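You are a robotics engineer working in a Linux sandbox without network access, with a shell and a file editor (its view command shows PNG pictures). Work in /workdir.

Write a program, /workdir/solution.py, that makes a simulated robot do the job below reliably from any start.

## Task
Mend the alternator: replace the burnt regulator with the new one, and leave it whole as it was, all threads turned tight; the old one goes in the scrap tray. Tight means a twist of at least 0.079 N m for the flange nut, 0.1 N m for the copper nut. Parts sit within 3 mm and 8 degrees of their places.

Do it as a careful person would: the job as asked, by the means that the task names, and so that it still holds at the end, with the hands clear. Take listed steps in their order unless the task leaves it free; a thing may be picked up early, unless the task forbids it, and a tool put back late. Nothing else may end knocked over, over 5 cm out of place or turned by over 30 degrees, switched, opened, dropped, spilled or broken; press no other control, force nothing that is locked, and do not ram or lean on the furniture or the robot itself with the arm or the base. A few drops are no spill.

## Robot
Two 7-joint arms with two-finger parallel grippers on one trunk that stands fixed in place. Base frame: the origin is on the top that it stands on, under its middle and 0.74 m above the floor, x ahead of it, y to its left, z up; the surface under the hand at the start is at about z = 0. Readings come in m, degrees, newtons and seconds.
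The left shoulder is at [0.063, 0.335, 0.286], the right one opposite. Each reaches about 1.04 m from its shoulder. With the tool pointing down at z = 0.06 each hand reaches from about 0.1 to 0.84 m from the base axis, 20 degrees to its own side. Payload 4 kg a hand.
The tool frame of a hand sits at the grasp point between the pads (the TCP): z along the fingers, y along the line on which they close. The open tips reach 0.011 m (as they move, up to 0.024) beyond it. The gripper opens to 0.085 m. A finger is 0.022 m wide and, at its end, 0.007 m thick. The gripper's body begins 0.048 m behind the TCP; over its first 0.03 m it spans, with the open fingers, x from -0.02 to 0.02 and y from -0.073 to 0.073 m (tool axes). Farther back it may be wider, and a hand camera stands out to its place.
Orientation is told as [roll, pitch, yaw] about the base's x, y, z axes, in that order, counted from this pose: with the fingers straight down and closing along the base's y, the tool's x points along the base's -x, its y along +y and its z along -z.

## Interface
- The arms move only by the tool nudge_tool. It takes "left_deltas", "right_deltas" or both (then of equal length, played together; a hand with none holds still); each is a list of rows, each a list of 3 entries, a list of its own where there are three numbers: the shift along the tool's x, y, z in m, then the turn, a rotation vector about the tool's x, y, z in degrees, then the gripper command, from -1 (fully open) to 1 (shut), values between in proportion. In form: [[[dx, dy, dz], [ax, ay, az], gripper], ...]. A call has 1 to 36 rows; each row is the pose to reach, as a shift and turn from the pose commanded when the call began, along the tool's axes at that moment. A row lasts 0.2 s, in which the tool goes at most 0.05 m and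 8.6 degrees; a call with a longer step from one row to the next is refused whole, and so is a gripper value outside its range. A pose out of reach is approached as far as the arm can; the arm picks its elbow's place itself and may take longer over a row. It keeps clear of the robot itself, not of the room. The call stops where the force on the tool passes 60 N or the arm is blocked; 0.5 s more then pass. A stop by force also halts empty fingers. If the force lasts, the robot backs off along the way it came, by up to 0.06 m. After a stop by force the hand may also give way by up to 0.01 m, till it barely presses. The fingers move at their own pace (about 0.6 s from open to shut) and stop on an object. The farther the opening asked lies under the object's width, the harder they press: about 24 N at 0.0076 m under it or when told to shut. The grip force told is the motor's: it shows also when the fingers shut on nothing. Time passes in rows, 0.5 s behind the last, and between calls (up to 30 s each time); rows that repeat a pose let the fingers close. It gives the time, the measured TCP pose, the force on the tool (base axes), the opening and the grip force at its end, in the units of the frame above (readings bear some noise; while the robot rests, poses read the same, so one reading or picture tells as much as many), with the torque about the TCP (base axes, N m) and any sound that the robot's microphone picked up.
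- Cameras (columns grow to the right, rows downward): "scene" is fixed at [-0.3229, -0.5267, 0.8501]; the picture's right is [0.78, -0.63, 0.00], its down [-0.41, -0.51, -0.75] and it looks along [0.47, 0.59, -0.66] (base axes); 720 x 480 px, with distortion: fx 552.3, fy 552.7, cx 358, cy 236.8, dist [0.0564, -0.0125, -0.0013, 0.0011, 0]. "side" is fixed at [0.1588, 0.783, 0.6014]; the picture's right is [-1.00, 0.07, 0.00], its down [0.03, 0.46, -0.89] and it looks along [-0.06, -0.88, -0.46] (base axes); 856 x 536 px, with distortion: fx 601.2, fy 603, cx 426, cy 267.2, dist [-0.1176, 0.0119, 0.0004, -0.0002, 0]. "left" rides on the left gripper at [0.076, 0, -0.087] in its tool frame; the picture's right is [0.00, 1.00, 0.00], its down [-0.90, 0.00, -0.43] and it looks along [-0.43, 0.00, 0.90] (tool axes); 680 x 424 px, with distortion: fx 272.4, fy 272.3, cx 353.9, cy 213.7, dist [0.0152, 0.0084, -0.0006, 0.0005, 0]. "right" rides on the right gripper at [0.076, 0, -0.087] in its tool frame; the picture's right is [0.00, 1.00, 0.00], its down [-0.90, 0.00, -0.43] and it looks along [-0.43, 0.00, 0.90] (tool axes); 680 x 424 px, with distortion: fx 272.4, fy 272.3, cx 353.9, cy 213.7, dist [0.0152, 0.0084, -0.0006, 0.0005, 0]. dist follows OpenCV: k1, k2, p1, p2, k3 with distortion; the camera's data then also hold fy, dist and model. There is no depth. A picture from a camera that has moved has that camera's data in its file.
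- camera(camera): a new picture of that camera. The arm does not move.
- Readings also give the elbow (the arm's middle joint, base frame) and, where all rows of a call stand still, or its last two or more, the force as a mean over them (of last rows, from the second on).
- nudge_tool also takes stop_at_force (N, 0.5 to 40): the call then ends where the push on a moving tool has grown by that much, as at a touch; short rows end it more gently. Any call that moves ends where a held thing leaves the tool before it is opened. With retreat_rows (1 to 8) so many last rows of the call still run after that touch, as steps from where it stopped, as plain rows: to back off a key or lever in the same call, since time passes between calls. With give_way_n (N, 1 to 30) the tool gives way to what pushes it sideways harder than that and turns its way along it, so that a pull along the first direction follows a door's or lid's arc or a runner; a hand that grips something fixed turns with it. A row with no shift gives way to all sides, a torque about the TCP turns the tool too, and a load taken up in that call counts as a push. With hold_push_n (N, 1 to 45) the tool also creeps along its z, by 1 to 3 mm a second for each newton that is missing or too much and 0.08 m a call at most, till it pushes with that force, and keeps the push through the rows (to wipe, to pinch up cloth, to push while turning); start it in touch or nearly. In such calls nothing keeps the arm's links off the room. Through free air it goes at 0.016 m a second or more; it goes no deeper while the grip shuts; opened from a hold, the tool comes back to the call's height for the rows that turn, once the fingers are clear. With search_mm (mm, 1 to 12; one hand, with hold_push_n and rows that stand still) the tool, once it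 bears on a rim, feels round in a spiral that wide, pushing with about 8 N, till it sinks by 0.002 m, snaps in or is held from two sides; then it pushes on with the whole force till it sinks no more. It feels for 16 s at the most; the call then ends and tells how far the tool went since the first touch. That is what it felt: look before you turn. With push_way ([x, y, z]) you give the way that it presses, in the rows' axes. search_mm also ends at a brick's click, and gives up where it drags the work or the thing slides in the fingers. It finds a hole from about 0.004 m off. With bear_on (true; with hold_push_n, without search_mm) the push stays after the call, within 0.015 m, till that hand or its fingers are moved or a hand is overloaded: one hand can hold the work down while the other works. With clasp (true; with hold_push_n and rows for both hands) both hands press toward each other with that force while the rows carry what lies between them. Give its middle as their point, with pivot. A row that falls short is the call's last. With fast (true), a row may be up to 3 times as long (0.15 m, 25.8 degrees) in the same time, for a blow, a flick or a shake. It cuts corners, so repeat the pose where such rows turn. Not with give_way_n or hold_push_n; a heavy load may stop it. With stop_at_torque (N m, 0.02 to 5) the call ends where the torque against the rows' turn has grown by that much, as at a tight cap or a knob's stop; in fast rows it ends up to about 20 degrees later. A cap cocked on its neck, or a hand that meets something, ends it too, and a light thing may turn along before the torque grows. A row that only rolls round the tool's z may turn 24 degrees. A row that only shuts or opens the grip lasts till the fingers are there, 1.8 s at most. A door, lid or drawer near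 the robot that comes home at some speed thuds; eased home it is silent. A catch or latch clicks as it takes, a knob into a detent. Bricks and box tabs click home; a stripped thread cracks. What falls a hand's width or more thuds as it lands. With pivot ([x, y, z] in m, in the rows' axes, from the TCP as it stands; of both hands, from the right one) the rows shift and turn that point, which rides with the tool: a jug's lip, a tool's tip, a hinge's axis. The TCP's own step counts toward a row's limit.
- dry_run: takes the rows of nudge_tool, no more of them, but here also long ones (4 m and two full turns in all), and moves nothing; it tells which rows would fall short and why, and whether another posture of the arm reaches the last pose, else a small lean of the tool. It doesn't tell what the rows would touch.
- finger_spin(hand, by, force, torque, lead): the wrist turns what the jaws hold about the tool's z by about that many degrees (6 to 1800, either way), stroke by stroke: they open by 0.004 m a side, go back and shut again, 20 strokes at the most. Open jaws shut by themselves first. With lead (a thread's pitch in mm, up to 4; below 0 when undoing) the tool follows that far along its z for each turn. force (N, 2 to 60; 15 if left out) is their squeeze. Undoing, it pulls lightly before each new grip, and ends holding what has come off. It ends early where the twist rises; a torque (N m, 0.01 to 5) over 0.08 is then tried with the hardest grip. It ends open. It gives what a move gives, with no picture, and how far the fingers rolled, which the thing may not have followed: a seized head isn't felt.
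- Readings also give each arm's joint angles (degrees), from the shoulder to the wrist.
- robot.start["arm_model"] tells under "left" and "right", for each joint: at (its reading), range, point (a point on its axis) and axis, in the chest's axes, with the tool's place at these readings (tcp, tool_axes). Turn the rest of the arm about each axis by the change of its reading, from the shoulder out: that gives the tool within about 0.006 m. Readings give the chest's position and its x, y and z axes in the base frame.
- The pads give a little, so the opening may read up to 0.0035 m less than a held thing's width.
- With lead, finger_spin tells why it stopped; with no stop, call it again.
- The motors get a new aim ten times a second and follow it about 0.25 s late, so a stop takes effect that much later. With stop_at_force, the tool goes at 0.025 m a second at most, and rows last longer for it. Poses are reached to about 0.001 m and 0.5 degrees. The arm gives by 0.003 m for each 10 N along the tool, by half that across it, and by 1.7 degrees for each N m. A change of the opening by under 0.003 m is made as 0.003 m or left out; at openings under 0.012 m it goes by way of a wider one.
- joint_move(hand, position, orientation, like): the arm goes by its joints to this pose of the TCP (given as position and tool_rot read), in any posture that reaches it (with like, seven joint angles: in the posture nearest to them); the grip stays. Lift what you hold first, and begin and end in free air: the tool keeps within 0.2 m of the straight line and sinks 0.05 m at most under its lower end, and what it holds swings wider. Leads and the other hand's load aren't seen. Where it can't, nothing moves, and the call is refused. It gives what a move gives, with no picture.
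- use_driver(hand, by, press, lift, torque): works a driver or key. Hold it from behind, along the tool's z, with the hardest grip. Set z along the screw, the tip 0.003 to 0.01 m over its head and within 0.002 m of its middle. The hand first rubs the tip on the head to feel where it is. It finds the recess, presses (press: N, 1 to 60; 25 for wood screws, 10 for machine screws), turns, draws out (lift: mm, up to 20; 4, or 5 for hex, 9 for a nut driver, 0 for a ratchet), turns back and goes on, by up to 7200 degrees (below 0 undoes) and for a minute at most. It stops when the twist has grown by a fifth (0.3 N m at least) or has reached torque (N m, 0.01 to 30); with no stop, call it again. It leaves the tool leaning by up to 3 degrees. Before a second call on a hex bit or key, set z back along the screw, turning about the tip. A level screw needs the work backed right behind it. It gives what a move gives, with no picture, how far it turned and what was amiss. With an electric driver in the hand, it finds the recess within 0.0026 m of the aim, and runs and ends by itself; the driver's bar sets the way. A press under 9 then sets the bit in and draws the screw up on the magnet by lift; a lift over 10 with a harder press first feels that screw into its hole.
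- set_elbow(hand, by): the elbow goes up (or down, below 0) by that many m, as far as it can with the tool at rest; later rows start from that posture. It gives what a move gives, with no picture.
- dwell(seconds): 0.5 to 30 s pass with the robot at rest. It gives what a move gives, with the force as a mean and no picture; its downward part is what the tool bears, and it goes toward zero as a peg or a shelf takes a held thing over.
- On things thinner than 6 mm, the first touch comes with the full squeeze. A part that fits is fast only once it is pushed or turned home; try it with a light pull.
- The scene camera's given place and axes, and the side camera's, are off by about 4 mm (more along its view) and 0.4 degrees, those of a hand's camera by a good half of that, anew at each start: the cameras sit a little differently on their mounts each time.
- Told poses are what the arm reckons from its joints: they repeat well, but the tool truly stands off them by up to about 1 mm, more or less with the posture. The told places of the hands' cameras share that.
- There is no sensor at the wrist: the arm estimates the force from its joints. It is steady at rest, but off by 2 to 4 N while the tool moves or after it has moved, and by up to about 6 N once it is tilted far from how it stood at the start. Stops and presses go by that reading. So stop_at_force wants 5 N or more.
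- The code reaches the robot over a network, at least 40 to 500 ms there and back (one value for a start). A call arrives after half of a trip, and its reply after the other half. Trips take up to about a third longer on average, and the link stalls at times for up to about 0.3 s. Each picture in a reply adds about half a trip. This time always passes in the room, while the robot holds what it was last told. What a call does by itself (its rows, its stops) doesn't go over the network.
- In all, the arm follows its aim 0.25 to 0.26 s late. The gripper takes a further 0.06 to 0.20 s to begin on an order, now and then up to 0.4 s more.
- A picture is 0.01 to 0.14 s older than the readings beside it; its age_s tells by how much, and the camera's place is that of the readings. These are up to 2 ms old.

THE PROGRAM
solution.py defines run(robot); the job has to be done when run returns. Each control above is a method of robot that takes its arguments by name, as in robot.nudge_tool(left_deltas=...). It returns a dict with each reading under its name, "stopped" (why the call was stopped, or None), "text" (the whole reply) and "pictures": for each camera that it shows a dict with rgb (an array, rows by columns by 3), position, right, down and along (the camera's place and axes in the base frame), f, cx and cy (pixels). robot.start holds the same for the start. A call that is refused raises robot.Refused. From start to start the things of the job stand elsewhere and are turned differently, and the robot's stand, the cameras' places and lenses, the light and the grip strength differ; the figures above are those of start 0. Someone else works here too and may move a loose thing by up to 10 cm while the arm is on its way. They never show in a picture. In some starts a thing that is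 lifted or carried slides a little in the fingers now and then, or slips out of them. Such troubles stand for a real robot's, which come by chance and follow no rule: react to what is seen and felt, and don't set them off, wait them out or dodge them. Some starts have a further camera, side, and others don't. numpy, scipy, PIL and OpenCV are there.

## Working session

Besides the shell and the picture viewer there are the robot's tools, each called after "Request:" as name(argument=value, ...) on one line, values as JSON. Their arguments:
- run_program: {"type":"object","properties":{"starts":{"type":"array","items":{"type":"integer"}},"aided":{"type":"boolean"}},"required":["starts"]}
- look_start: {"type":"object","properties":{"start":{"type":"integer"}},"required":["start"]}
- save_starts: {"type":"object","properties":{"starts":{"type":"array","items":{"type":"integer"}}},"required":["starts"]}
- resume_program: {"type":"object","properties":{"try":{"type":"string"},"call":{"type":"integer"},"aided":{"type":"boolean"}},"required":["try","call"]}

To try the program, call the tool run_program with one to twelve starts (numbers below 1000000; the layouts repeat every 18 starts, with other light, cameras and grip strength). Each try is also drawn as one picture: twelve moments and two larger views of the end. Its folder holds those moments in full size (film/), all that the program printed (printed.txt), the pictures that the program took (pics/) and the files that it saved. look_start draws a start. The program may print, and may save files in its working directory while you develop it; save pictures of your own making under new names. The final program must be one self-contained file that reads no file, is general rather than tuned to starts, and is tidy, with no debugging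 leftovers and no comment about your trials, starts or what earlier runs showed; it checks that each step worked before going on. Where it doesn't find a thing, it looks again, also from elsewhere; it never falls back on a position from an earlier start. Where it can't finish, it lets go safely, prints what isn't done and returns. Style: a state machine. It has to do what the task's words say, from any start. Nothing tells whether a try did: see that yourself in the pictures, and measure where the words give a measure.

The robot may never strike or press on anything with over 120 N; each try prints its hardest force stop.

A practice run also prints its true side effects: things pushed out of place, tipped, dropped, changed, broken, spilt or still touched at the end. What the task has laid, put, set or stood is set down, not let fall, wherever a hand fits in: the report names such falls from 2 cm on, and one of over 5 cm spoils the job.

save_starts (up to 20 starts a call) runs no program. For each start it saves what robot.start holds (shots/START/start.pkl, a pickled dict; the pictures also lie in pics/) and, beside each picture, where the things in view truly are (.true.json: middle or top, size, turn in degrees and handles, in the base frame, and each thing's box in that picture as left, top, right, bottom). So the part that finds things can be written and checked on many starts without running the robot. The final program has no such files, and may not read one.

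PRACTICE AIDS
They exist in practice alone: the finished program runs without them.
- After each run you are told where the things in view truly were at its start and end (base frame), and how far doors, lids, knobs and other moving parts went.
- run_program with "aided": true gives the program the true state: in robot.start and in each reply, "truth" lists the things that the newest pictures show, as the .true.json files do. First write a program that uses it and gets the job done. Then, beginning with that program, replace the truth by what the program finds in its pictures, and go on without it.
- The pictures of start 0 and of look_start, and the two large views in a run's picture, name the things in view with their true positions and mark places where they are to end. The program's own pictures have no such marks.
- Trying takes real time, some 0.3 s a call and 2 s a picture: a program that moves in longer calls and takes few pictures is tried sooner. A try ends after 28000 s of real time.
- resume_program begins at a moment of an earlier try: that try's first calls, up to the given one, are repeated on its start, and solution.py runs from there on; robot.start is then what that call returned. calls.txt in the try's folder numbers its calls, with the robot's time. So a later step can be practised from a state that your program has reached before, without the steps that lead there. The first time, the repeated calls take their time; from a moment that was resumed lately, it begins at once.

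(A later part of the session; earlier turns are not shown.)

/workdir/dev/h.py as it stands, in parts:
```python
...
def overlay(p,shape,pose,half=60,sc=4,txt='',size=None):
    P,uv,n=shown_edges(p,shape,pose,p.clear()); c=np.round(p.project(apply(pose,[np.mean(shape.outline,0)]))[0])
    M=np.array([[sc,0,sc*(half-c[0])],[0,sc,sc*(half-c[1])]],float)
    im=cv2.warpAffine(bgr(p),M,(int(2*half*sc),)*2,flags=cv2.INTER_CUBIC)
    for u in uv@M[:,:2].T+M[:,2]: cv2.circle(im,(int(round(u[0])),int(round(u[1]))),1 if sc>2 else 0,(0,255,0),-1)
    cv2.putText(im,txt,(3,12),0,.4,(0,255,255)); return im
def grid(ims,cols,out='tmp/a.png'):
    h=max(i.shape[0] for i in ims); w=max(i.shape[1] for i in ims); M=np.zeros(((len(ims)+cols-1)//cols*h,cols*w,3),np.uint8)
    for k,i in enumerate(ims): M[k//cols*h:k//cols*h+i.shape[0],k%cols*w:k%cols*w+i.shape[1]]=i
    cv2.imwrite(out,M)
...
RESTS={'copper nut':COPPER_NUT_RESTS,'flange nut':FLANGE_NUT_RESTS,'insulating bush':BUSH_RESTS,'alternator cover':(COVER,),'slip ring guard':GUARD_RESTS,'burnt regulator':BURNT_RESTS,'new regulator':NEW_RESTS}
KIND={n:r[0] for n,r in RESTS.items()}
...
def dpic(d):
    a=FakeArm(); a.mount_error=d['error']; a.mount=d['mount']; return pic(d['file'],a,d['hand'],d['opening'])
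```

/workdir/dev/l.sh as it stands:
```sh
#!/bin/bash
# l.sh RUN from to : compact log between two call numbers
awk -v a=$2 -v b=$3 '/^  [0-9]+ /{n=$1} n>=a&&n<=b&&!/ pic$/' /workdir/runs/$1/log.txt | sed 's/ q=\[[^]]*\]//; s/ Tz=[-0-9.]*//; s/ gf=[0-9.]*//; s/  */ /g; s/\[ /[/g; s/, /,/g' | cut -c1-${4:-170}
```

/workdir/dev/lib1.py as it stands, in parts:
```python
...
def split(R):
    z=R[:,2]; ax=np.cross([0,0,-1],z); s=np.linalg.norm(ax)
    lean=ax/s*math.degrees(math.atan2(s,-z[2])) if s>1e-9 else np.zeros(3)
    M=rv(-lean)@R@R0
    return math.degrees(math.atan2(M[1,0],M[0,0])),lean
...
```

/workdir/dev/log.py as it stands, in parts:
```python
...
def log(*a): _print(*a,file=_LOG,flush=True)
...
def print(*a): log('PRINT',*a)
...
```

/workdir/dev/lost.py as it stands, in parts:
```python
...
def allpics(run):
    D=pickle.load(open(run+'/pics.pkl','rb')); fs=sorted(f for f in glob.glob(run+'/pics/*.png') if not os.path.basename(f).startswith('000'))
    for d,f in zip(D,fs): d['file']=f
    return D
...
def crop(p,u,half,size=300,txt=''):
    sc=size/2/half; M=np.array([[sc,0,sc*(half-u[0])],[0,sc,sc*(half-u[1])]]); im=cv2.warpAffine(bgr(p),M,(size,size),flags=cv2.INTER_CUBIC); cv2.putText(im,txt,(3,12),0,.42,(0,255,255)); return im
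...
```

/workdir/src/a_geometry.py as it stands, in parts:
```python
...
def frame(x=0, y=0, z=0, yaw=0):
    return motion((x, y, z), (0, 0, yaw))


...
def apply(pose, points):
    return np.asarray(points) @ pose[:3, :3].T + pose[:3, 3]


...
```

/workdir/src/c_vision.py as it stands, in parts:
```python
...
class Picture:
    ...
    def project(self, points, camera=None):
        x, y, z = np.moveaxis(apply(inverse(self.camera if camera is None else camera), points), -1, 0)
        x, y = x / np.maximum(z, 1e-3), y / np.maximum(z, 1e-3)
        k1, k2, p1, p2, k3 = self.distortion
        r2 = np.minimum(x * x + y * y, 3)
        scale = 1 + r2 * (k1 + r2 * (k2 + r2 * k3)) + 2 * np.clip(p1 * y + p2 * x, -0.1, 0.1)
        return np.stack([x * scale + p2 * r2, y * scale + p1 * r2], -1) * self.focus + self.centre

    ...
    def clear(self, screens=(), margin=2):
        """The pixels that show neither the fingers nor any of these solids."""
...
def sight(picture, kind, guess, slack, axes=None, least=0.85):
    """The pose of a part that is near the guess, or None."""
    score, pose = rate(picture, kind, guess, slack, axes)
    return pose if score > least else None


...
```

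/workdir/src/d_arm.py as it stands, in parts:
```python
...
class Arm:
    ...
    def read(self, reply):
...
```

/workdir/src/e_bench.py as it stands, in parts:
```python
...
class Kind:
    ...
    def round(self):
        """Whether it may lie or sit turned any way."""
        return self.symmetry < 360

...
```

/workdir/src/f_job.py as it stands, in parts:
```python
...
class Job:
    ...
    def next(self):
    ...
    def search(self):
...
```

View /workdir/tmp/a.png

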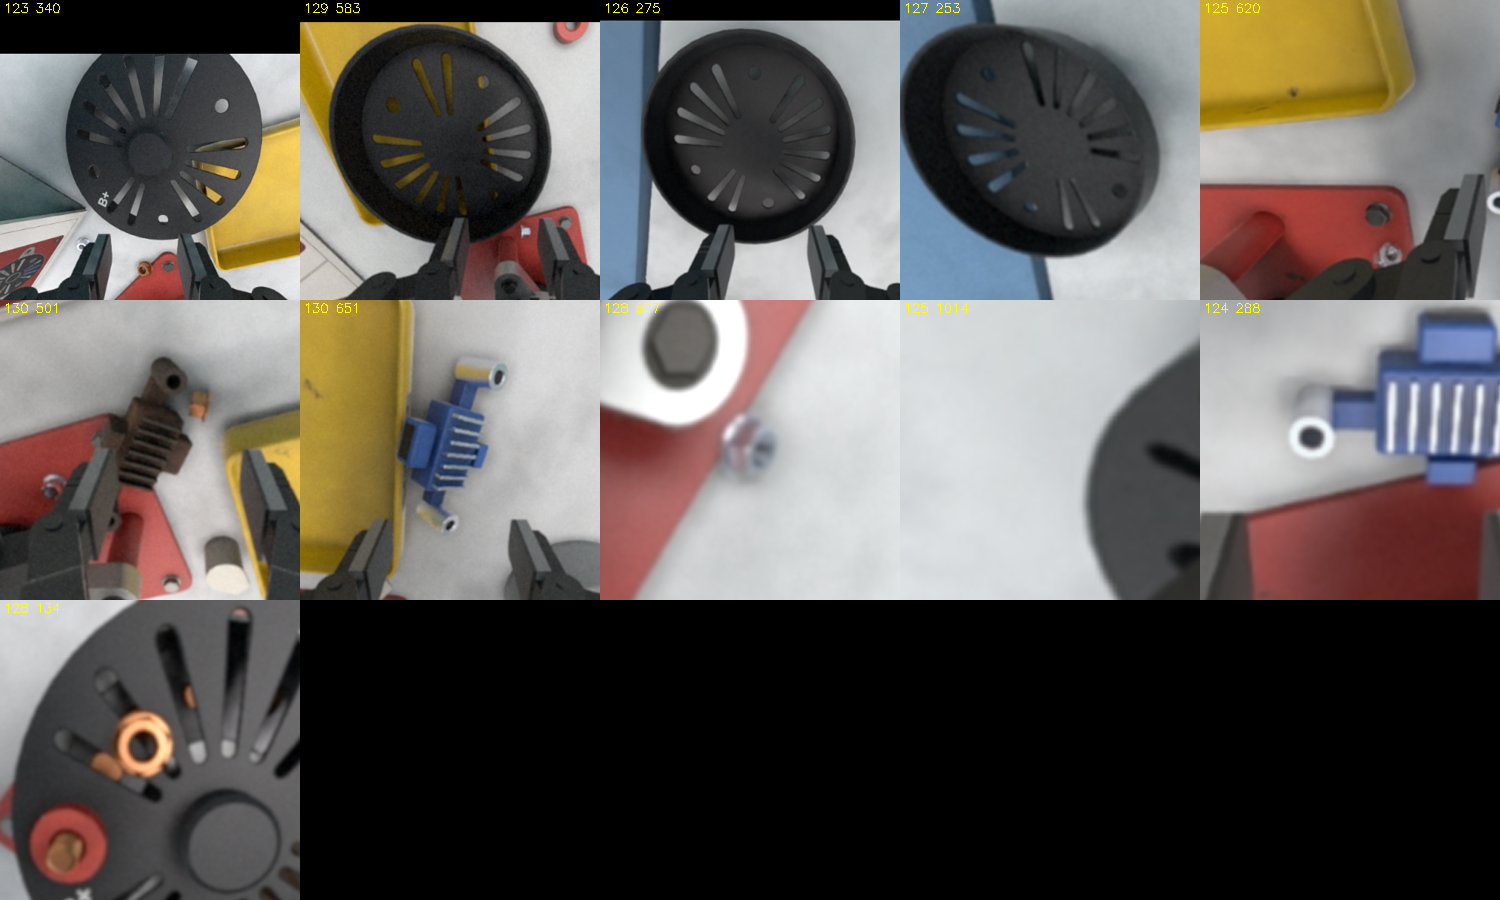

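```bash
cd /workdir && cat > dev/phantom.py <<'P'
__name__='x'; exec(open('/workdir/dev/lost.py').read())
import re
ims=[]
for run in sorted(glob.glob('runs/%s_*'%sys.argv[1])):
    D={d['n']:d for d in allpics(run)}; last=None
    for l in open(run+'/log.txt'):
        if l.endswith(' pic\n'): n=int(l.split()[0])
        elif l.startswith('    rests'): last=(l,n)
        elif l.startswith('STATE') or l.startswith('NOTE LOST'):
            if last and l.split()[1] not in('BACK_OFF','SEARCH','LOST'):
                m=re.search(r'rests (\d) \[\(([\d.]+), ([\d.]+), \[([-\d.]+), ([-\d.]+), ([-\d.]+), ([-\d.]+)',last[0]); t=re.search(r'true \(\[(-?\d+), (-?\d+), (-?\d+)\], (\d+)',last[0]); d=D[last[1]]
                if m and t and math.dist((float(m[4]),float(m[5])),(int(t[1]),int(t[2])))>12 and 'reg' not in d['part']:
                    k=next(k for k in RESTS[d['part']] if k.tilt==float(m[2])); q=frame(*map(float,m.groups()[3:])); p=dpic(d)
                    ims.append(overlay(p,k.shape,q,half=50,sc=2.5,txt='%s %s %s v%s %s %s'%(run[-3:],d['part'][:6],m[2],m[1],m[3],'bare' if 'bare True' in last[0] else '')))
                    print(run[-3:],last[1],d['part'],q[:3,3],t.groups())
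            last=None
grid(ims,5)
P
python3 dev/phantom.py 032; dev/l.sh 032_start128 84 106 170 | grep -v 'rests\|places' | cut -c1-150
```

```text
123 101 copper nut [246. -12.   4.] ('284', '54', '7', '103')
125 313 flange nut [  54. -160.    0.] ('137', '-41', '12', '99')
125 484 flange nut [298. 136.   0.] ('276', '-35', '12', '103')
126 89 copper nut [  26. -155.    0.] ('221', '105', '11', '0')
128 299 copper nut [ 39. 157.   0.] ('236', '119', '166', '0')
129 187 copper nut [155. 212.  12.] ('221', '103', '168', '103')
130 126 insulating bush [121.  37.   0.] ('286', '158', '10', '90')
130 256 flange nut [290. 163.   0.] ('225', '30', '10', '0')
STATE PICK_UP copper nut 0.0 call 84 t 219 cpu 37
 86 [222] l 9 [237.6 116.9 231.8 -89.9] w=27.3 F=[-2.8,0.2,-0.3] T [0.9 -2.6 -70.8 -61.1] tilt 0 
 sight copper nut 0.0 1.75 vs guess [-0.4 -0.6 0. 0. 0. 0. ] vs true [2. 0.1 0. 0. ] tilt 0
 89 [223] l 4 [236.5 116. 217.8 -90.3] w=27.3 F=[-1.9,0.3,-1.4] T [0. -1.5 -56.8 -60.7] tilt 0 
 90 [226] l 8 [238.2 115.4 192.6 -90.3] w=27.3 F=[-1.0,1.5,0.6] T [-0.6 -3.2 -31.6 -60.7] tilt 0 stopped in row 8 (left hand): the force on the tool c
PRINT copper nut the fingers have met something
NOTE LOOSE [([0.235,0.116,0.166],119.0,0)]
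STATE BACK_OFF copper nut 0.0 call 90 t 226 cpu 37
 91 [226] l 1 [238.2 115.4 192.6 -90.3] w=27.3 F=[-1.3,1.5,0.4] T [-0.6 -3.2 -31.6 -60.7] tilt 0 
 92 [228] l 4 [238. 115.5 237.3 -90.3] w=27.3 F=[-0.6,0.6,-0.2] T [-0.6 -3. -76.3 -60.7] tilt 0 
STATE SEARCH copper nut 0.0 call 92 t 228 cpu 37
 94 [230] l 9 [219.7 165.9 244.6 -45.9] w=27.3 F=[0.1,0.2,-0.9] T abs [235. 116. 161. -151.] tilt 0 
 97 [232] l 4 [194.7 167.3 219.7 -50.3] w=27.3 F=[-1.4,1.3,-0.7] T abs [235. 116. 161. -151.] tilt 0 
 100 [234] l 6 [285.1 155.9 220.1 -37.7] w=27.3 F=[-1.9,0.5,-0.4] T abs [235. 116. 161. -151.] tilt 0 
 103 [236] l 8 [181. 252.3 219.9 -32.9] w=27.3 F=[-2.1,0.4,-0.1] T abs [235. 116. 161. -151.] tilt 0 
 106 [238] l 8 [114.9 177.8 219.8 -70.3] w=27.3 F=[-0.8,1.5,-1.3] T abs [235. 116. 161. -151.] tilt 0 
```

View /workdir/tmp/a.png

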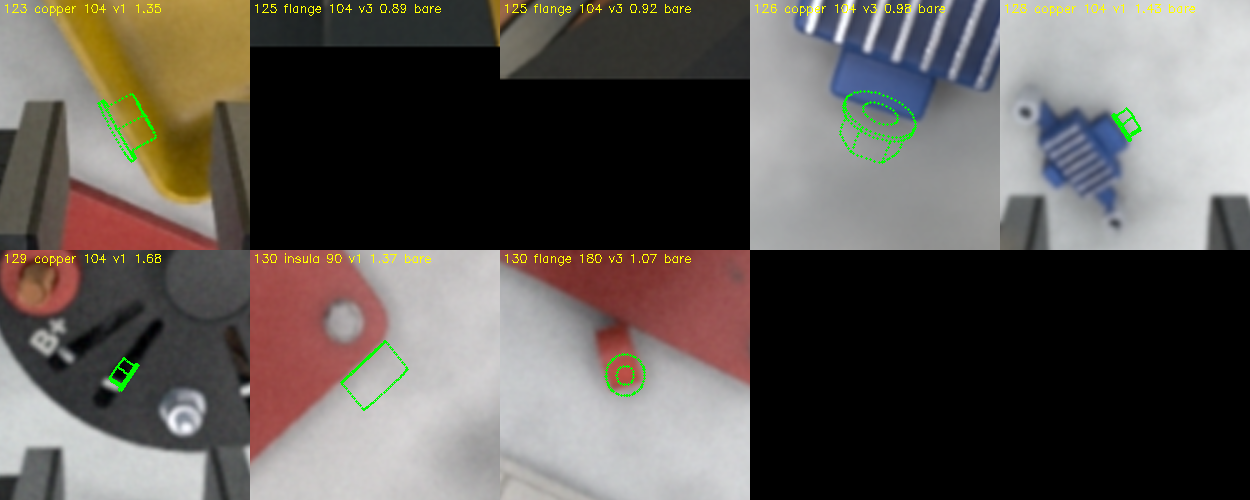

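```bash
cd /workdir && cat > dev/col.py <<'P'
__name__='x'; exec(open('/workdir/dev/lost.py').read())
C=collections.defaultdict(list); ims=collections.defaultdict(list)
for run in sorted(glob.glob('runs/029_*')+glob.glob('runs/030_*')+glob.glob('runs/024_*')):
    seen=set()
    for d in allpics(run):
        if d['state'] in('PUT_ASIDE','SCRAP','PICK_UP') and d['place'] in('LOOSE','TRAY') and not d['tilt'] and d['part'] not in seen and 'mount' in d:
            p=dpic(d); k=KIND[d['part']]
            if sight(p,k,d['pose'],(2,2,0,0,0,4)) is None: continue
            seen.add(d['part']); m=np.zeros(p.size[::-1],np.uint8)
            for s in k.shape.solids: cv2.fillConvexPoly(m,cv2.convexHull(p.project(apply(d['pose']@k.shape.pose,s.corners)).round().astype(np.int32)),1)
            T=p.tone[(m>0)&p.clear()]; C[d['part']].append(T)
            ims[d['part']].append(crop(p,p.project(apply(d['pose'],[(0,0,8)]))[0],k.shape.radius*2.6,size=90))
pickle.dump(dict(C),open('tmp/col.pkl','wb'))
for n,L in C.items():
    M=np.array([np.median(T,0) for T in L]); s=M.sum(1)
    print('%-17s'%n,len(L),'max',np.percentile(M.max(1),[0,50,100]),'(r-g)/r',np.percentile((M[:,0]-M[:,1])/(M[:,0]+.1),[0,50,100]),'(g-b)/r',np.percentile((M[:,1]-M[:,2])/(M[:,0]+.1),[0,50,100]))
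grid([i for n in ims for i in (ims[n]*2)[:32:2]],16)
P
python3 dev/col.py
```

```text
Traceback (most recent call last):
  File "/workdir/dev/col.py", line 6, in <module>
    if d['state'] in('PUT_ASIDE','SCRAP','PICK_UP') and d['place'] in('LOOSE','TRAY') and not d['tilt'] and d['part'] not in seen and 'mount' in d:
                                                                                              ~^^^^^^^^
KeyError: 'tilt'
```

View /workdir/tmp/a.png

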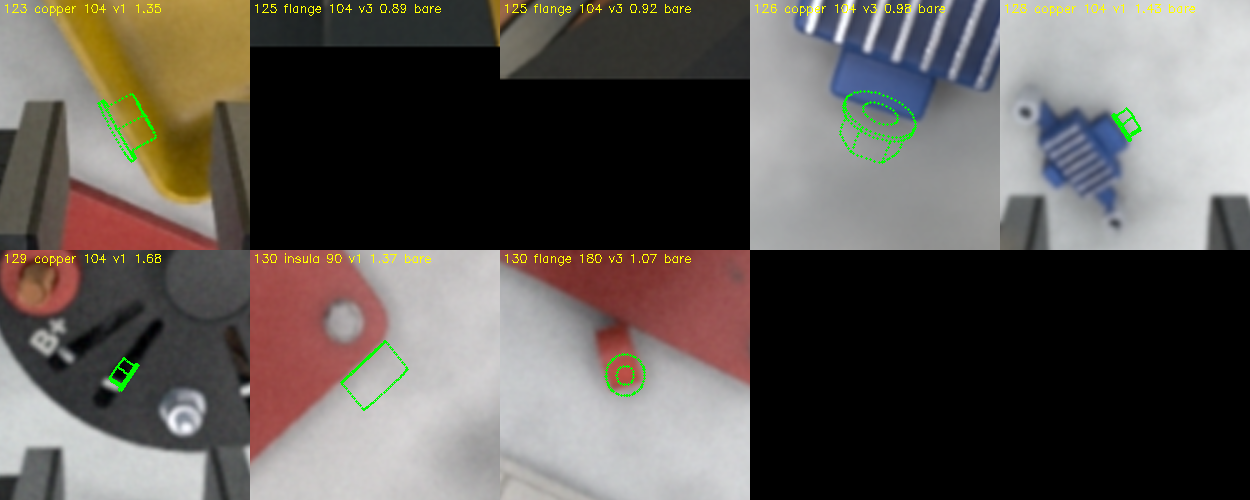

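```bash
cd /workdir; cat dev/b.sh; wc -l src/*; ls bak; cat dev/log.py; ls runs | tail -15
```

```text
#!/bin/bash
# build: b.sh [tails...]
cd /workdir; cat src/[a-z]_*.py "$@" > solution.py; python3 -c "import ast;ast.parse(open('solution.py').read())"
  209 src/a_geometry.py
  179 src/b_things.py
  284 src/c_vision.py
  181 src/d_arm.py
  341 src/e_bench.py
  672 src/f_job.py
 1866 total
src_024
src_025
src_027
src_029
src_030
src_031


# dev logging
import json as _json, pickle as _pickle, time as _time, traceback as _tb
_LOG=open('log.txt','w'); _PICS=[]; _J=[None]
np.set_printoptions(precision=1,suppress=True,linewidth=200)
def log(*a): _print(*a,file=_LOG,flush=True)
_print=print
def print(*a): log('PRINT',*a)
def P4(p): return np.r_[p[:3,3],yaw_of(p)]
def tpose(t):
    c=1000*np.array(t.get('centre',t.get('top'))); dx={'new regulator':6.4,'burnt regulator':6.4,'slip ring guard':2.5}.get(t['name'],0)
    return frame(c[0],c[1],1000*t.get('foot_top_z',[c[2]/1000])[0],t['yaw']+90)@frame(dx)
def truth_of(r,name,near):
    ts=[t for t in (r.get('truth') or []) if t['name']==name]
    return min(ts,key=lambda t:np.linalg.norm(1000*np.array(t['centre'])-near[:3,3])) if ts else None
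class Spy:
    def __init__(s,robot): s.r=robot; s.start=robot.start; s.Refused=robot.Refused; s.last=robot.start; s.n=0; s.clock=0
    def __getattr__(s,name):
        def call(**kw):
            r=getattr(s.r,name)(**kw); s.n+=1; j=_J[0]; s.clock=r.get('clock',s.clock)
            if name!='dry_run': s.last=r
            if name=='set_elbow': log('NOTE elbow',kw['by'],r[kw['hand']+'_elbow'],r.get('stopped') or '')
            if name in('nudge_tool','finger_spin','joint_move'):
                if name=='joint_move': log('NOTE untwist')
                h='right' if 'right_deltas' in kw or kw.get('hand')=='right' else 'left'
                pose=motion(1000*np.array(r[h+'_position']),Rotation.from_euler('xyz',r[h+'_tool_rot'],degrees=True).as_rotvec(degrees=True))@frame(yaw=180)
                t=j.part and truth_of(r,j.part.name,pose); x=''
                if t: x='T %s tilt %s'%(P4(inverse(pose)@tpose(t)) if apart(pose,tpose(t))<40 else 'abs %s'%P4(tpose(t)),t['tilt'])
                extra=[l for l in r['text'].split('\n') if any(w in l for w in('sound','heard','rolled','thud','crack','click','short'))]
                log(f"  {s.n} [{r['clock']:.0f}] {h[0]} {len(kw.get(h+'_deltas',[]))} {P4(pose)} w={1000*r[h+'_width']:.1f} gf={r[h+'_grasp_force']} F={r[h+'_contact_force']} Tz={r[h+'_torque'][2]} q={[round(a) for a in r[h+'_joint angles']]} {x} {r['stopped'] or ''} {extra or ''}")
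            elif name=='dry_run' and 'every row is in reach' not in r: log('  dry',r['text'][:200])
            return r
        return call
_look=Arm.look
def look(self):
    p=_look(self); j=_J[0]; p.n=self.robot.n
    _PICS.append(dict(n=p.n,side=self.side,hand=p.hand,opening=p.opening,error=self.mount_error,part=j.part and j.part.name,place=j.part and j.part.place.name,state=j.state,
                      tilt=j.part and j.part.kind.tilt,mount=self.mount,grip=j.grip,pose=j.part and j.part.pose,seat=j.part and j.part.seat,alt=None if j.bench.alternator is None else j.bench.alternator.copy(),leaflet=j.bench.leaflet,tray=j.bench.tray,truth=self.robot.last.get('truth')))
    _pickle.dump(_PICS,open('pics.pkl','wb')); log('  %d pic'%p.n); return p
Arm.look=look
_rate=rate
def rate(picture,kind,guess,*a,**k):
    s,q=_rate(picture,kind,guess,*a,**k); j=_J[0]
    if j.state=='SEARCH': return s,q
    t=truth_of(j.arm.robot.last,j.part.name,guess); x=''
    if t: e=P4(q)-P4(tpose(t)); e[3]=0 if kind.round else wrap(e[3]); x='vs true %s tilt %s'%(e,t['tilt'])
    m=inverse(guess)@q
    log('    sight',j.part.name,getattr(kind,'tilt',0),'%.2f'%s,'vs guess %s'%np.r_[m[:3,3],turn_of(m)],x); return s,q
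_lr=Job.likely_rests
def likely_rests(self,pictures,guess,slack):
    W=_lr(self,pictures,guess,slack); t=truth_of(self.arm.robot.last,self.part.name,guess)
    log('    rests',len(pictures),[(k.tilt,round(float(s),2),P4(q).round().tolist()) for s,k,q in W],'bare',self.bench.was_bare(guess),'true',t and ([round(1000*c) for c in t['centre']],t['tilt'])); return W
Job.likely_rests=likely_rests
_lp=Job.likely_places
def likely_places(self,pictures):
    L=_lp(self,pictures); ts=[([round(1000*c) for c in t['centre']],t['tilt']) for t in self.arm.robot.last.get('truth') or [] if t['name']==self.part.name]
    log('    places',[l[:3,3].round().tolist() for l in L],'true',ts); return L
Job.likely_places=likely_places
_scan=scan
def scan(p,k,places):
    return _scan(p,k,places)
_search=search
def search(pictures,pattern,area,screens=()):
    r=_search(pictures,pattern,area,screens)
    if area[1]-area[0]>50: log('    find',pattern.colour.__name__,len(pictures),P4(r[0]),round(float(r[1]),2))
    return r
_step=Job.step
def step(self,state):
    self.state=state.name
    if state is State.BACK_OFF and self.part: log('NOTE',self.part.place.name,[(t['centre'],t['yaw'],t['tilt']) for t in (self.arm.robot.last.get('truth') or []) if t['name']==self.part.name])
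    if state is not State.NEXT: log('STATE',state.name,self.part and self.part.name,self.part and self.part.kind.tilt,'call',self.arm.robot.n,'t',round(self.arm.robot.clock),'cpu',round(_time.process_time()))
    try: s=_step(self,state)
    except Trouble: raise
    except Exception: log(_tb.format_exc()); _print('ERROR',_tb.format_exc()[-200:]); raise
    if state is State.SURVEY: log('SURVEY',P4(self.bench.alternator),P4(self.bench.leaflet),P4(self.bench.tray),self.new.pose is not None and P4(self.new.pose),self.arm.mount_error[:3,3])
    return s
Job.step=step
def run(robot):
    j=_J[0]=DevJob(Spy(robot))
    try: j.run()
    except Exception: log(_tb.format_exc()); _print('CRASH',_tb.format_exc()[-300:])
    log('END t',j.arm.robot.clock); _print('end',j.state,j.part and j.part.name,round(j.arm.robot.clock))
DevJob=Job
030_start120
030_start121
030_start122
031_start108
031_start117
031_start120
031_start122
032_start123
032_start124
032_start125
032_start126
032_start127
032_start128
032_start129
032_start130
```

```bash
cd /workdir; cat src/a_geometry.py src/b_things.py
```

```text
"""Mend the alternator: take it apart, swap the regulator and build it up again.

Lengths are millimetres and angles degrees; poses are 4 x 4 matrices in the base frame.
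A hand's frame has its origin at the TCP, z up along the fingers and x toward its camera.
A part's frame has its origin in the part's underside.
"""
import collections
import copy
import enum
import itertools
import math
from dataclasses import dataclass, field, replace
from functools import cache, cached_property

import cv2
import numpy as np
from scipy.ndimage import binary_dilation, gaussian_filter
from scipy.optimize import least_squares
from scipy.spatial import ConvexHull
from scipy.spatial.transform import Rotation


class Trouble(Exception):
    """A step has not worked."""


class NoWay(Trouble):
    """The arm cannot get to a pose."""


# ---------------------------------------------------------------------------- geometry

def wrap(angle):
    return (angle + 180) % 360 - 180


def motion(shift=(0, 0, 0), turn=(0, 0, 0)):
    pose = np.eye(4)
    pose[:3, :3] = Rotation.from_rotvec(turn, degrees=True).as_matrix()
    pose[:3, 3] = shift
    return pose


def frame(x=0, y=0, z=0, yaw=0):
    return motion((x, y, z), (0, 0, yaw))


def inverse(pose):
    return np.linalg.inv(pose)


def apply(pose, points):
    return np.asarray(points) @ pose[:3, :3].T + pose[:3, 3]


def turn_of(pose):
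    return Rotation.from_matrix(pose[:3, :3]).as_rotvec(degrees=True)


def yaw_of(pose):
    return math.degrees(math.atan2(pose[1, 0] - pose[0, 1], pose[0, 0] + pose[1, 1]))


def lean_of(pose):
    return turn_of(pose @ frame(yaw=-yaw_of(pose)))


def angle_of(pose):
    return float(np.linalg.norm(turn_of(pose)))


def raised(pose, by):
    return frame(z=by) @ pose


def at_height(pose, z):
    return raised(pose, z - pose[2, 3])


def apart(one, other):
    """The level distance between two poses."""
    return math.dist(one[:2, 3], other[:2, 3])


def circle(x, y, radius, count, start=0, end=360):
    angles = np.radians(np.linspace(start, end, count, endpoint=end - start < 360))
    return np.c_[x + radius * np.cos(angles), y + radius * np.sin(angles)]


def level(outline, z):
    return np.c_[outline, np.full(len(outline), float(z))]


def lattice(*axes):
    return np.stack(np.meshgrid(*axes, indexing="ij"), -1).reshape(-1, len(axes))


def rectangle(xs, ys):
    return lattice(xs, ys)[[0, 1, 3, 2, 0]]


def between(start, end, spacing):
    count = max(1, int(np.linalg.norm(np.subtract(end, start)) / spacing))
    return np.linspace(start, end, 2 * count + 1)[1::2]


class Solid:
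    """A convex body, spanned by its corners."""

    def __init__(self, corners):
        self.corners = np.asarray(corners, float)
        self.hull = ConvexHull(self.corners)
        planes = np.unique(self.hull.equations.round(4) + 0.0, axis=0).astype(np.float32)
        self.normals, self.offsets = planes[:, :3], planes[:, 3]

    def moved(self, pose):
        return Solid(apply(pose, self.corners))

    def gap(self, points):
        """How far the points at least lie outside."""
        return (points @ self.normals.T + self.offsets).max(-1)

    def blocks(self, eye, points, swell=0.0):
        """Whether the body, swollen by so much, stands between the eye and each point."""
        height = (self.normals @ eye + self.offsets - swell).astype(np.float32)
        climb = (points - eye).astype(np.float32) @ self.normals.T
        crossing = -height / np.where(climb == 0, 1e-9, climb)
        enter = np.where(climb < 0, crossing, 0).max(-1)
        leave = np.where(climb >= 0, crossing, 1).min(-1)
        return np.maximum(enter, 0) < np.minimum(leave, 1)

    def skin(self, spacing):
        pairs = {tuple(sorted(pair)) for face in self.hull.simplices
                 for pair in itertools.combinations(face, 2)}
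        lines = [between(self.corners[a], self.corners[b], spacing) for a, b in pairs]
        return np.vstack([self.corners, *lines])


def box(xs, ys, zs):
    return Solid(lattice(xs, ys, zs))


def column(outline, bottom, top):
    return Solid(np.vstack([level(outline, bottom), level(outline, top)]))


class Shape:
    """How a thing looks: the solids that hide things, and the edges that show."""

    def __init__(self, spacing=1.5):
        self.spacing, self.pose = spacing, np.eye(4)
        self.solids, self.barrels, self.points, self.tangents = [], [], [], []

    def line(self, *corners):
        for start, end in zip(corners, corners[1:]):
            points, way = between(start, end, self.spacing), np.subtract(end, start)
            self.points.extend(points)
            self.tangents.extend([way / np.linalg.norm(way)] * len(points))
        return self

    def ring(self, x, y, radius, z):
        count = max(16, int(2 * math.pi * radius / self.spacing))
        self.points.extend(level(circle(x, y, radius, count), z))
        self.tangents.extend(level(circle(0, 0, 1, count, 90, 450), 0))
        return self

    def cylinder(self, x, y, radius, bottom, top):
        self.solids.append(column(circle(x, y, radius, 20), bottom, top))
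        self.barrels.append((x, y, radius, bottom, top))
        return self.ring(x, y, radius, bottom).ring(x, y, radius, top)

    def prism(self, outline, bottom, top):
        self.solids.append(column(outline, bottom, top))
        for corner in outline:
            self.line((*corner, bottom), (*corner, top))
        closed = [*outline, outline[0]]
        return self.line(*level(closed, bottom)).line(*level(closed, top))

    def block(self, xs, ys, zs):
        return self.prism(rectangle(xs, ys)[:4], *zs)

    def moved(self, pose):
        shape = copy.copy(self)
        shape.pose = pose @ self.pose
        return shape

    @property
    def outline(self):
        return apply(self.pose, self.points)

    @property
    def radius(self):
        return np.linalg.norm(self.outline[:, :2], axis=1).max()

    def edges(self, eye):
        """Points on the edges that are seen from the eye, and the edges' ways there."""
        eye, up = apply(inverse(self.pose), eye), self.pose[2, :3]
        sides = Shape(self.spacing)
        for x, y, radius, bottom, top in self.barrels:
            toward = math.degrees(math.atan2(eye[1] - y, eye[0] - x))
            aside = math.degrees(math.acos(min(1, radius / math.dist(eye[:2], (x, y)))))
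            for spot in circle(x, y, radius, 2, toward - aside, toward + aside):
                sides.line((*spot, bottom), (*spot, top))
        points = np.array(self.points + sides.points)
        shown = np.ones(len(points), bool)
        for solid in self.solids:
            shown &= ~solid.blocks(eye, points + 0.3 * up, swell=-0.1)
        tangents = np.array(self.tangents + sides.tangents)
        return apply(self.pose, points[shown]), tangents[shown] @ self.pose[:3, :3].T


# ---------------------------------------------------------------------------- the things

STUDS = ((-26.4, 39.9), (-26.4, -39.9))
TERMINAL = (34.6, 30.0)
COVER_SEAT, COVER_TOP, HUB_TOP = 129.0, 161.0, 134.0
COVER_SLOTS = (10, -10, -30, -50, -70, -90, -150, -170, 170, 150, 95, 75)
COVER_LABEL = (21.2, 46.2)
TRAY_FLOOR, TRAY_RIM = 4.0, 30.0
LEAFLET_FRONT, LEAFLET_HEIGHT, LEAFLET_SLOPE = -96.5, 265.0, 0.6


def cover_shape(z=0.0):
    shape = Shape(2.5).cylinder(0, 0, 64.3, z, z + 32).cylinder(0, 0, 13.6, z + 32, z + 48)
    for yaw, side in itertools.product(COVER_SLOTS, (-1, 1)):
        shape.line(*apply(frame(yaw=yaw), [(25, 1.9 * side, z + 32), (53, 3.2 * side, z + 32)]))
    return shape


def nut_shape(flange, flats, bore, x=0.0, y=0.0, z=0.0, shape=None):
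    shape = (shape or Shape(1.0)).ring(x, y, flange / 2, z + 0.6)
    shape.solids.append(column(circle(x, y, flats / 2, 12), z, z + 8.8))
    return shape.ring(x, y, flats / 2 - 0.1, z + 8.8).ring(x, y, bore / 2 + 0.15, z + 8.8)


def lying_nut_shape(flange, flats, bore, on_flat):
    shape = Shape(1.0).cylinder(0, 0, flange / 2, 0, 1.2)
    if on_flat:
        shape.prism(circle(0, 0, 0.565 * flats, 6, 30, 390), 1.2, 8.6)
    else:
        shape.cylinder(0, 0, 0.53 * flats, 1.2, 8.6)
    return shape.ring(0, 0, bore / 2 + 0.15, 0).ring(0, 0, bore / 2 + 0.15, 8.6)


def bush_shape():
    return Shape(1.0).cylinder(0, 0, 10.4, 0, 11.7).ring(0, 0, 4.4, 0).ring(0, 0, 4.4, 11.7)


def whole_shape():
    """The alternator's top with all parts on it."""
    shape = cover_shape(COVER_SEAT).cylinder(*TERMINAL, 10.4, COVER_TOP, COVER_TOP + 11.7)
    for stud in STUDS:
        nut_shape(14, 10, 6, *stud, COVER_TOP, shape)
    return nut_shape(17, 13, 8, *TERMINAL, COVER_TOP + 12, shape)


def regulator_shape():
    shape = (Shape().block((-17.6, 8.4), (-21.6, 21.6), (0, 16.3))
             .block((-29, -16), (-10.5, 10.5), (2, 13))
             .block((8.6, 16.5), (-7, 7), (2, 18))
             .block((-4.8, 4.8), (-34, 34), (0, 8.8)))
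    for _, y in STUDS:
        shape.cylinder(0, y, 6.4, 0, 24).ring(0, y, 3.5, 0).ring(0, y, 3.5, 24)
    for y in np.arange(-3, 4) * 6.0:
        shape.line(*level(rectangle((-16, 6.5), (y - 0.8, y + 0.8)), 21.6))
    return shape


def guard_shape():
    outer, inner = (circle(0, 0, radius, 11, -115, 115) for radius in (12.4, 8.1))
    lid = np.vstack([outer, [(-17.5, 6.2), (-17.5, -6.2)]])
    shape = Shape().line(*level([*lid, lid[0]], 23)).line(*level([*lid[-3:], lid[0]], 20))
    shape.line(*level([*outer, *inner[::-1], outer[0]], 0))
    for corner in (*outer[[0, -1]], *inner[[0, -1]]):
        shape.line((*corner, 0), (*corner, 20))
    shape.barrels.append((0, 0, 12.4, 0, 23))
    shape.solids.append(column(lid, 20, 23))
    shape.solids.extend(column([*outer[k:k + 2], *inner[k:k + 2]], 0, 23) for k in range(10))
    return shape


def on_leaflet(spots):
    y, z = np.array(spots, float).T
    return np.c_[LEAFLET_FRONT + LEAFLET_SLOPE * z, y, z]


ALTERNATOR_SOLIDS = (box((-76, 76), (-101, 101), (0, 12)), box((-18, 18), (-94, 94), (0, 50)),
                     column(circle(0, 0, 67, 16), 0, 178),
                     column(circle(*TERMINAL, 11, 8), 0, 188))
STUD_SOLIDS = (*(column(circle(*stud, 4, 8), 0, 173) for stud in STUDS),
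               column(circle(*TERMINAL, 5, 8), 0, 188), column(circle(*TERMINAL, 9, 8), 0, COVER_TOP),
               column(circle(0, 0, 8, 8), 0, 156))
BOLT_SOLIDS = tuple(column(circle(*spot, 8, 8), 0, 21) for spot in lattice((-60, 60), (-85, 85)))
TRAY_WALLS = tuple([box((56 * side, 61 * side), (-81, 81), (0, TRAY_RIM)) for side in (-1, 1)]
                   + [box((-61, 61), (76 * side, 81 * side), (0, TRAY_RIM)) for side in (-1, 1)])
TRAY_SOLID = box((-61, 61), (-81, 81), (0, TRAY_RIM))
LEAFLET_SOLID = Solid([(x, y, z) for y in (-211, 211) for x, z in (
    (LEAFLET_FRONT, 0), (LEAFLET_FRONT + LEAFLET_SLOPE * LEAFLET_HEIGHT, LEAFLET_HEIGHT),
    (97, LEAFLET_HEIGHT), (97, 0))])
WALL_SOLID = box((0, 60), (-900, 900), (0, 1000))
POST_SOLIDS = (column(circle(0, 0, 50, 12), 0, 75), box((-112, 74), (-28, 28), (65, 105)),
               column(circle(-73, 0, 37, 8), 70, 125),
               Solid(np.vstack([level(circle(4, 0, 25, 8), 100),
                                level(circle(-186, 0, 25, 8), 800)])))


def finger_reach(opening):
    """How far the fingertips stand beyond the TCP."""
    return 24 - 57 + math.sqrt(57 ** 2 - (opening / 2 - 5) ** 2)


def finger_solids(opening):
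    tip, solids = -finger_reach(opening), [box((-20, 20), (-22, 22), (48, 90))]
    for side in (-1, 1):
        inner = opening / 2 * side
        solids += [box((-11, 11), (inner, inner + 7.5 * side), (tip, tip + 38)),
                   box((-11, 11), (inner + 5 * side, inner + 15 * side), (tip + 17, tip + 45)),
                   Solid(np.vstack([
                       lattice((-19, 19), (inner + 4 * side, inner + 30 * side), (tip + 38,)),
                       lattice((-19, 19), (10 * side, 73 * side), (74, 88))]))]
    return solids


WRIST_SOLIDS = (column(circle(0, 0, 43, 10), 88, 330), box((57, 103), (-22, 22), (77, 120)),
                box((30, 93), (-48, 48), (136, 168)), box((-58, -35), (-21, 21), (84, 126)))


# ---------------------------------------------------------------------------- colours

def ramp(values, low, high):
    return np.clip((values - low) / (high - low), 0, 1)


def dark(r, g, b):
    return 1 - ramp(np.maximum(np.maximum(r, g), b), 0.4, 0.55)


def red(r, g, b):
    return ramp((r - np.maximum(g, b)) / (r + 0.1), 0.12, 0.3) * ramp((b - g) / (r + 0.1), -0.2, -0.1)


def yellow(r, g, b):
    return ramp((g - b) / (r + 0.1), 0.2, 0.35)


def blue(r, g, b):
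    return ramp((b - np.maximum(r, g)) / (b + 0.1), 0.08, 0.2)


def teal(r, g, b):
    return ramp((np.minimum(g, b) - r) / (g + 0.1), 0.2, 0.35)


@dataclass
class Pattern:
    """Spots of a thing that have a colour, and spots about it that have not."""
    colour: object
    inside: np.ndarray
    outside: np.ndarray
    blur: float
    step: float
    yaws: tuple = (0,)


COVER_PATTERN = Pattern(
    dark, level(np.vstack([circle(0, 0, 18, 6), circle(0, 0, 40, 10), circle(0, 0, 58, 20)]), COVER_TOP),
    level(circle(0, 0, 74, 24), COVER_TOP), 3, 4)
LEAFLET_PATTERN = Pattern(
    red, on_leaflet([(163, 180), (140, 170), (112, 175), (18, 173), (-12, 169), (18, 97), (-12, 93),
                     (152, 96), (124, 91), (24, 32), (2, 23), (-22, 28), (-94, 64), (-94, 22),
                     (-172, 64), (-172, 22)]),
    on_leaflet([(190, 185), (70, 178), (-55, 175), (70, 100), (-55, 100), (190, 100), (70, 28),
                (-62, 35), (-133, 42), (-200, 42), (140, 148), (2, 146), (-133, 90), (140, 65)]),
    3, 10, tuple(range(-60, 61, 4)))
WALL_PATTERN = Pattern(
    teal, level(lattice((4, 12, 30), range(-380, -200, 20)), 0),
    level(lattice((-4, -12, -30), range(-380, -200, 20)), 0), 1, 10)
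TRAY_PATTERN = Pattern(
    yellow, level(lattice((-48, -24, 0, 24, 48), (-68, -34, 0, 34, 68)), 20),
    level(np.vstack([lattice((-70, 70), range(-70, 71, 28)), lattice(range(-50, 51, 25), (-90, 90))]), 20),
    3, 10, tuple(range(-90, 90, 6)))
REGULATOR_PATTERN = Pattern(
    blue, np.vstack([level(lattice((-15, -4, 7), (-19, -9, 0, 9, 19)), 14),
                     level(lattice((-26, -21), (-7, 0, 7)), 12), [(12, 0, 16)],
                     level(lattice((-2, 2), (-31, -26, 26, 31)), 8)]),
    level([(-35, 0), (22, 0), *lattice((-25, 15), (-17, 17)), *lattice((-14, 12), (-30, 30)),
           (0, -50), (0, 50)], 8),
    1, 6, tuple(range(-180, 180, 10)))
```

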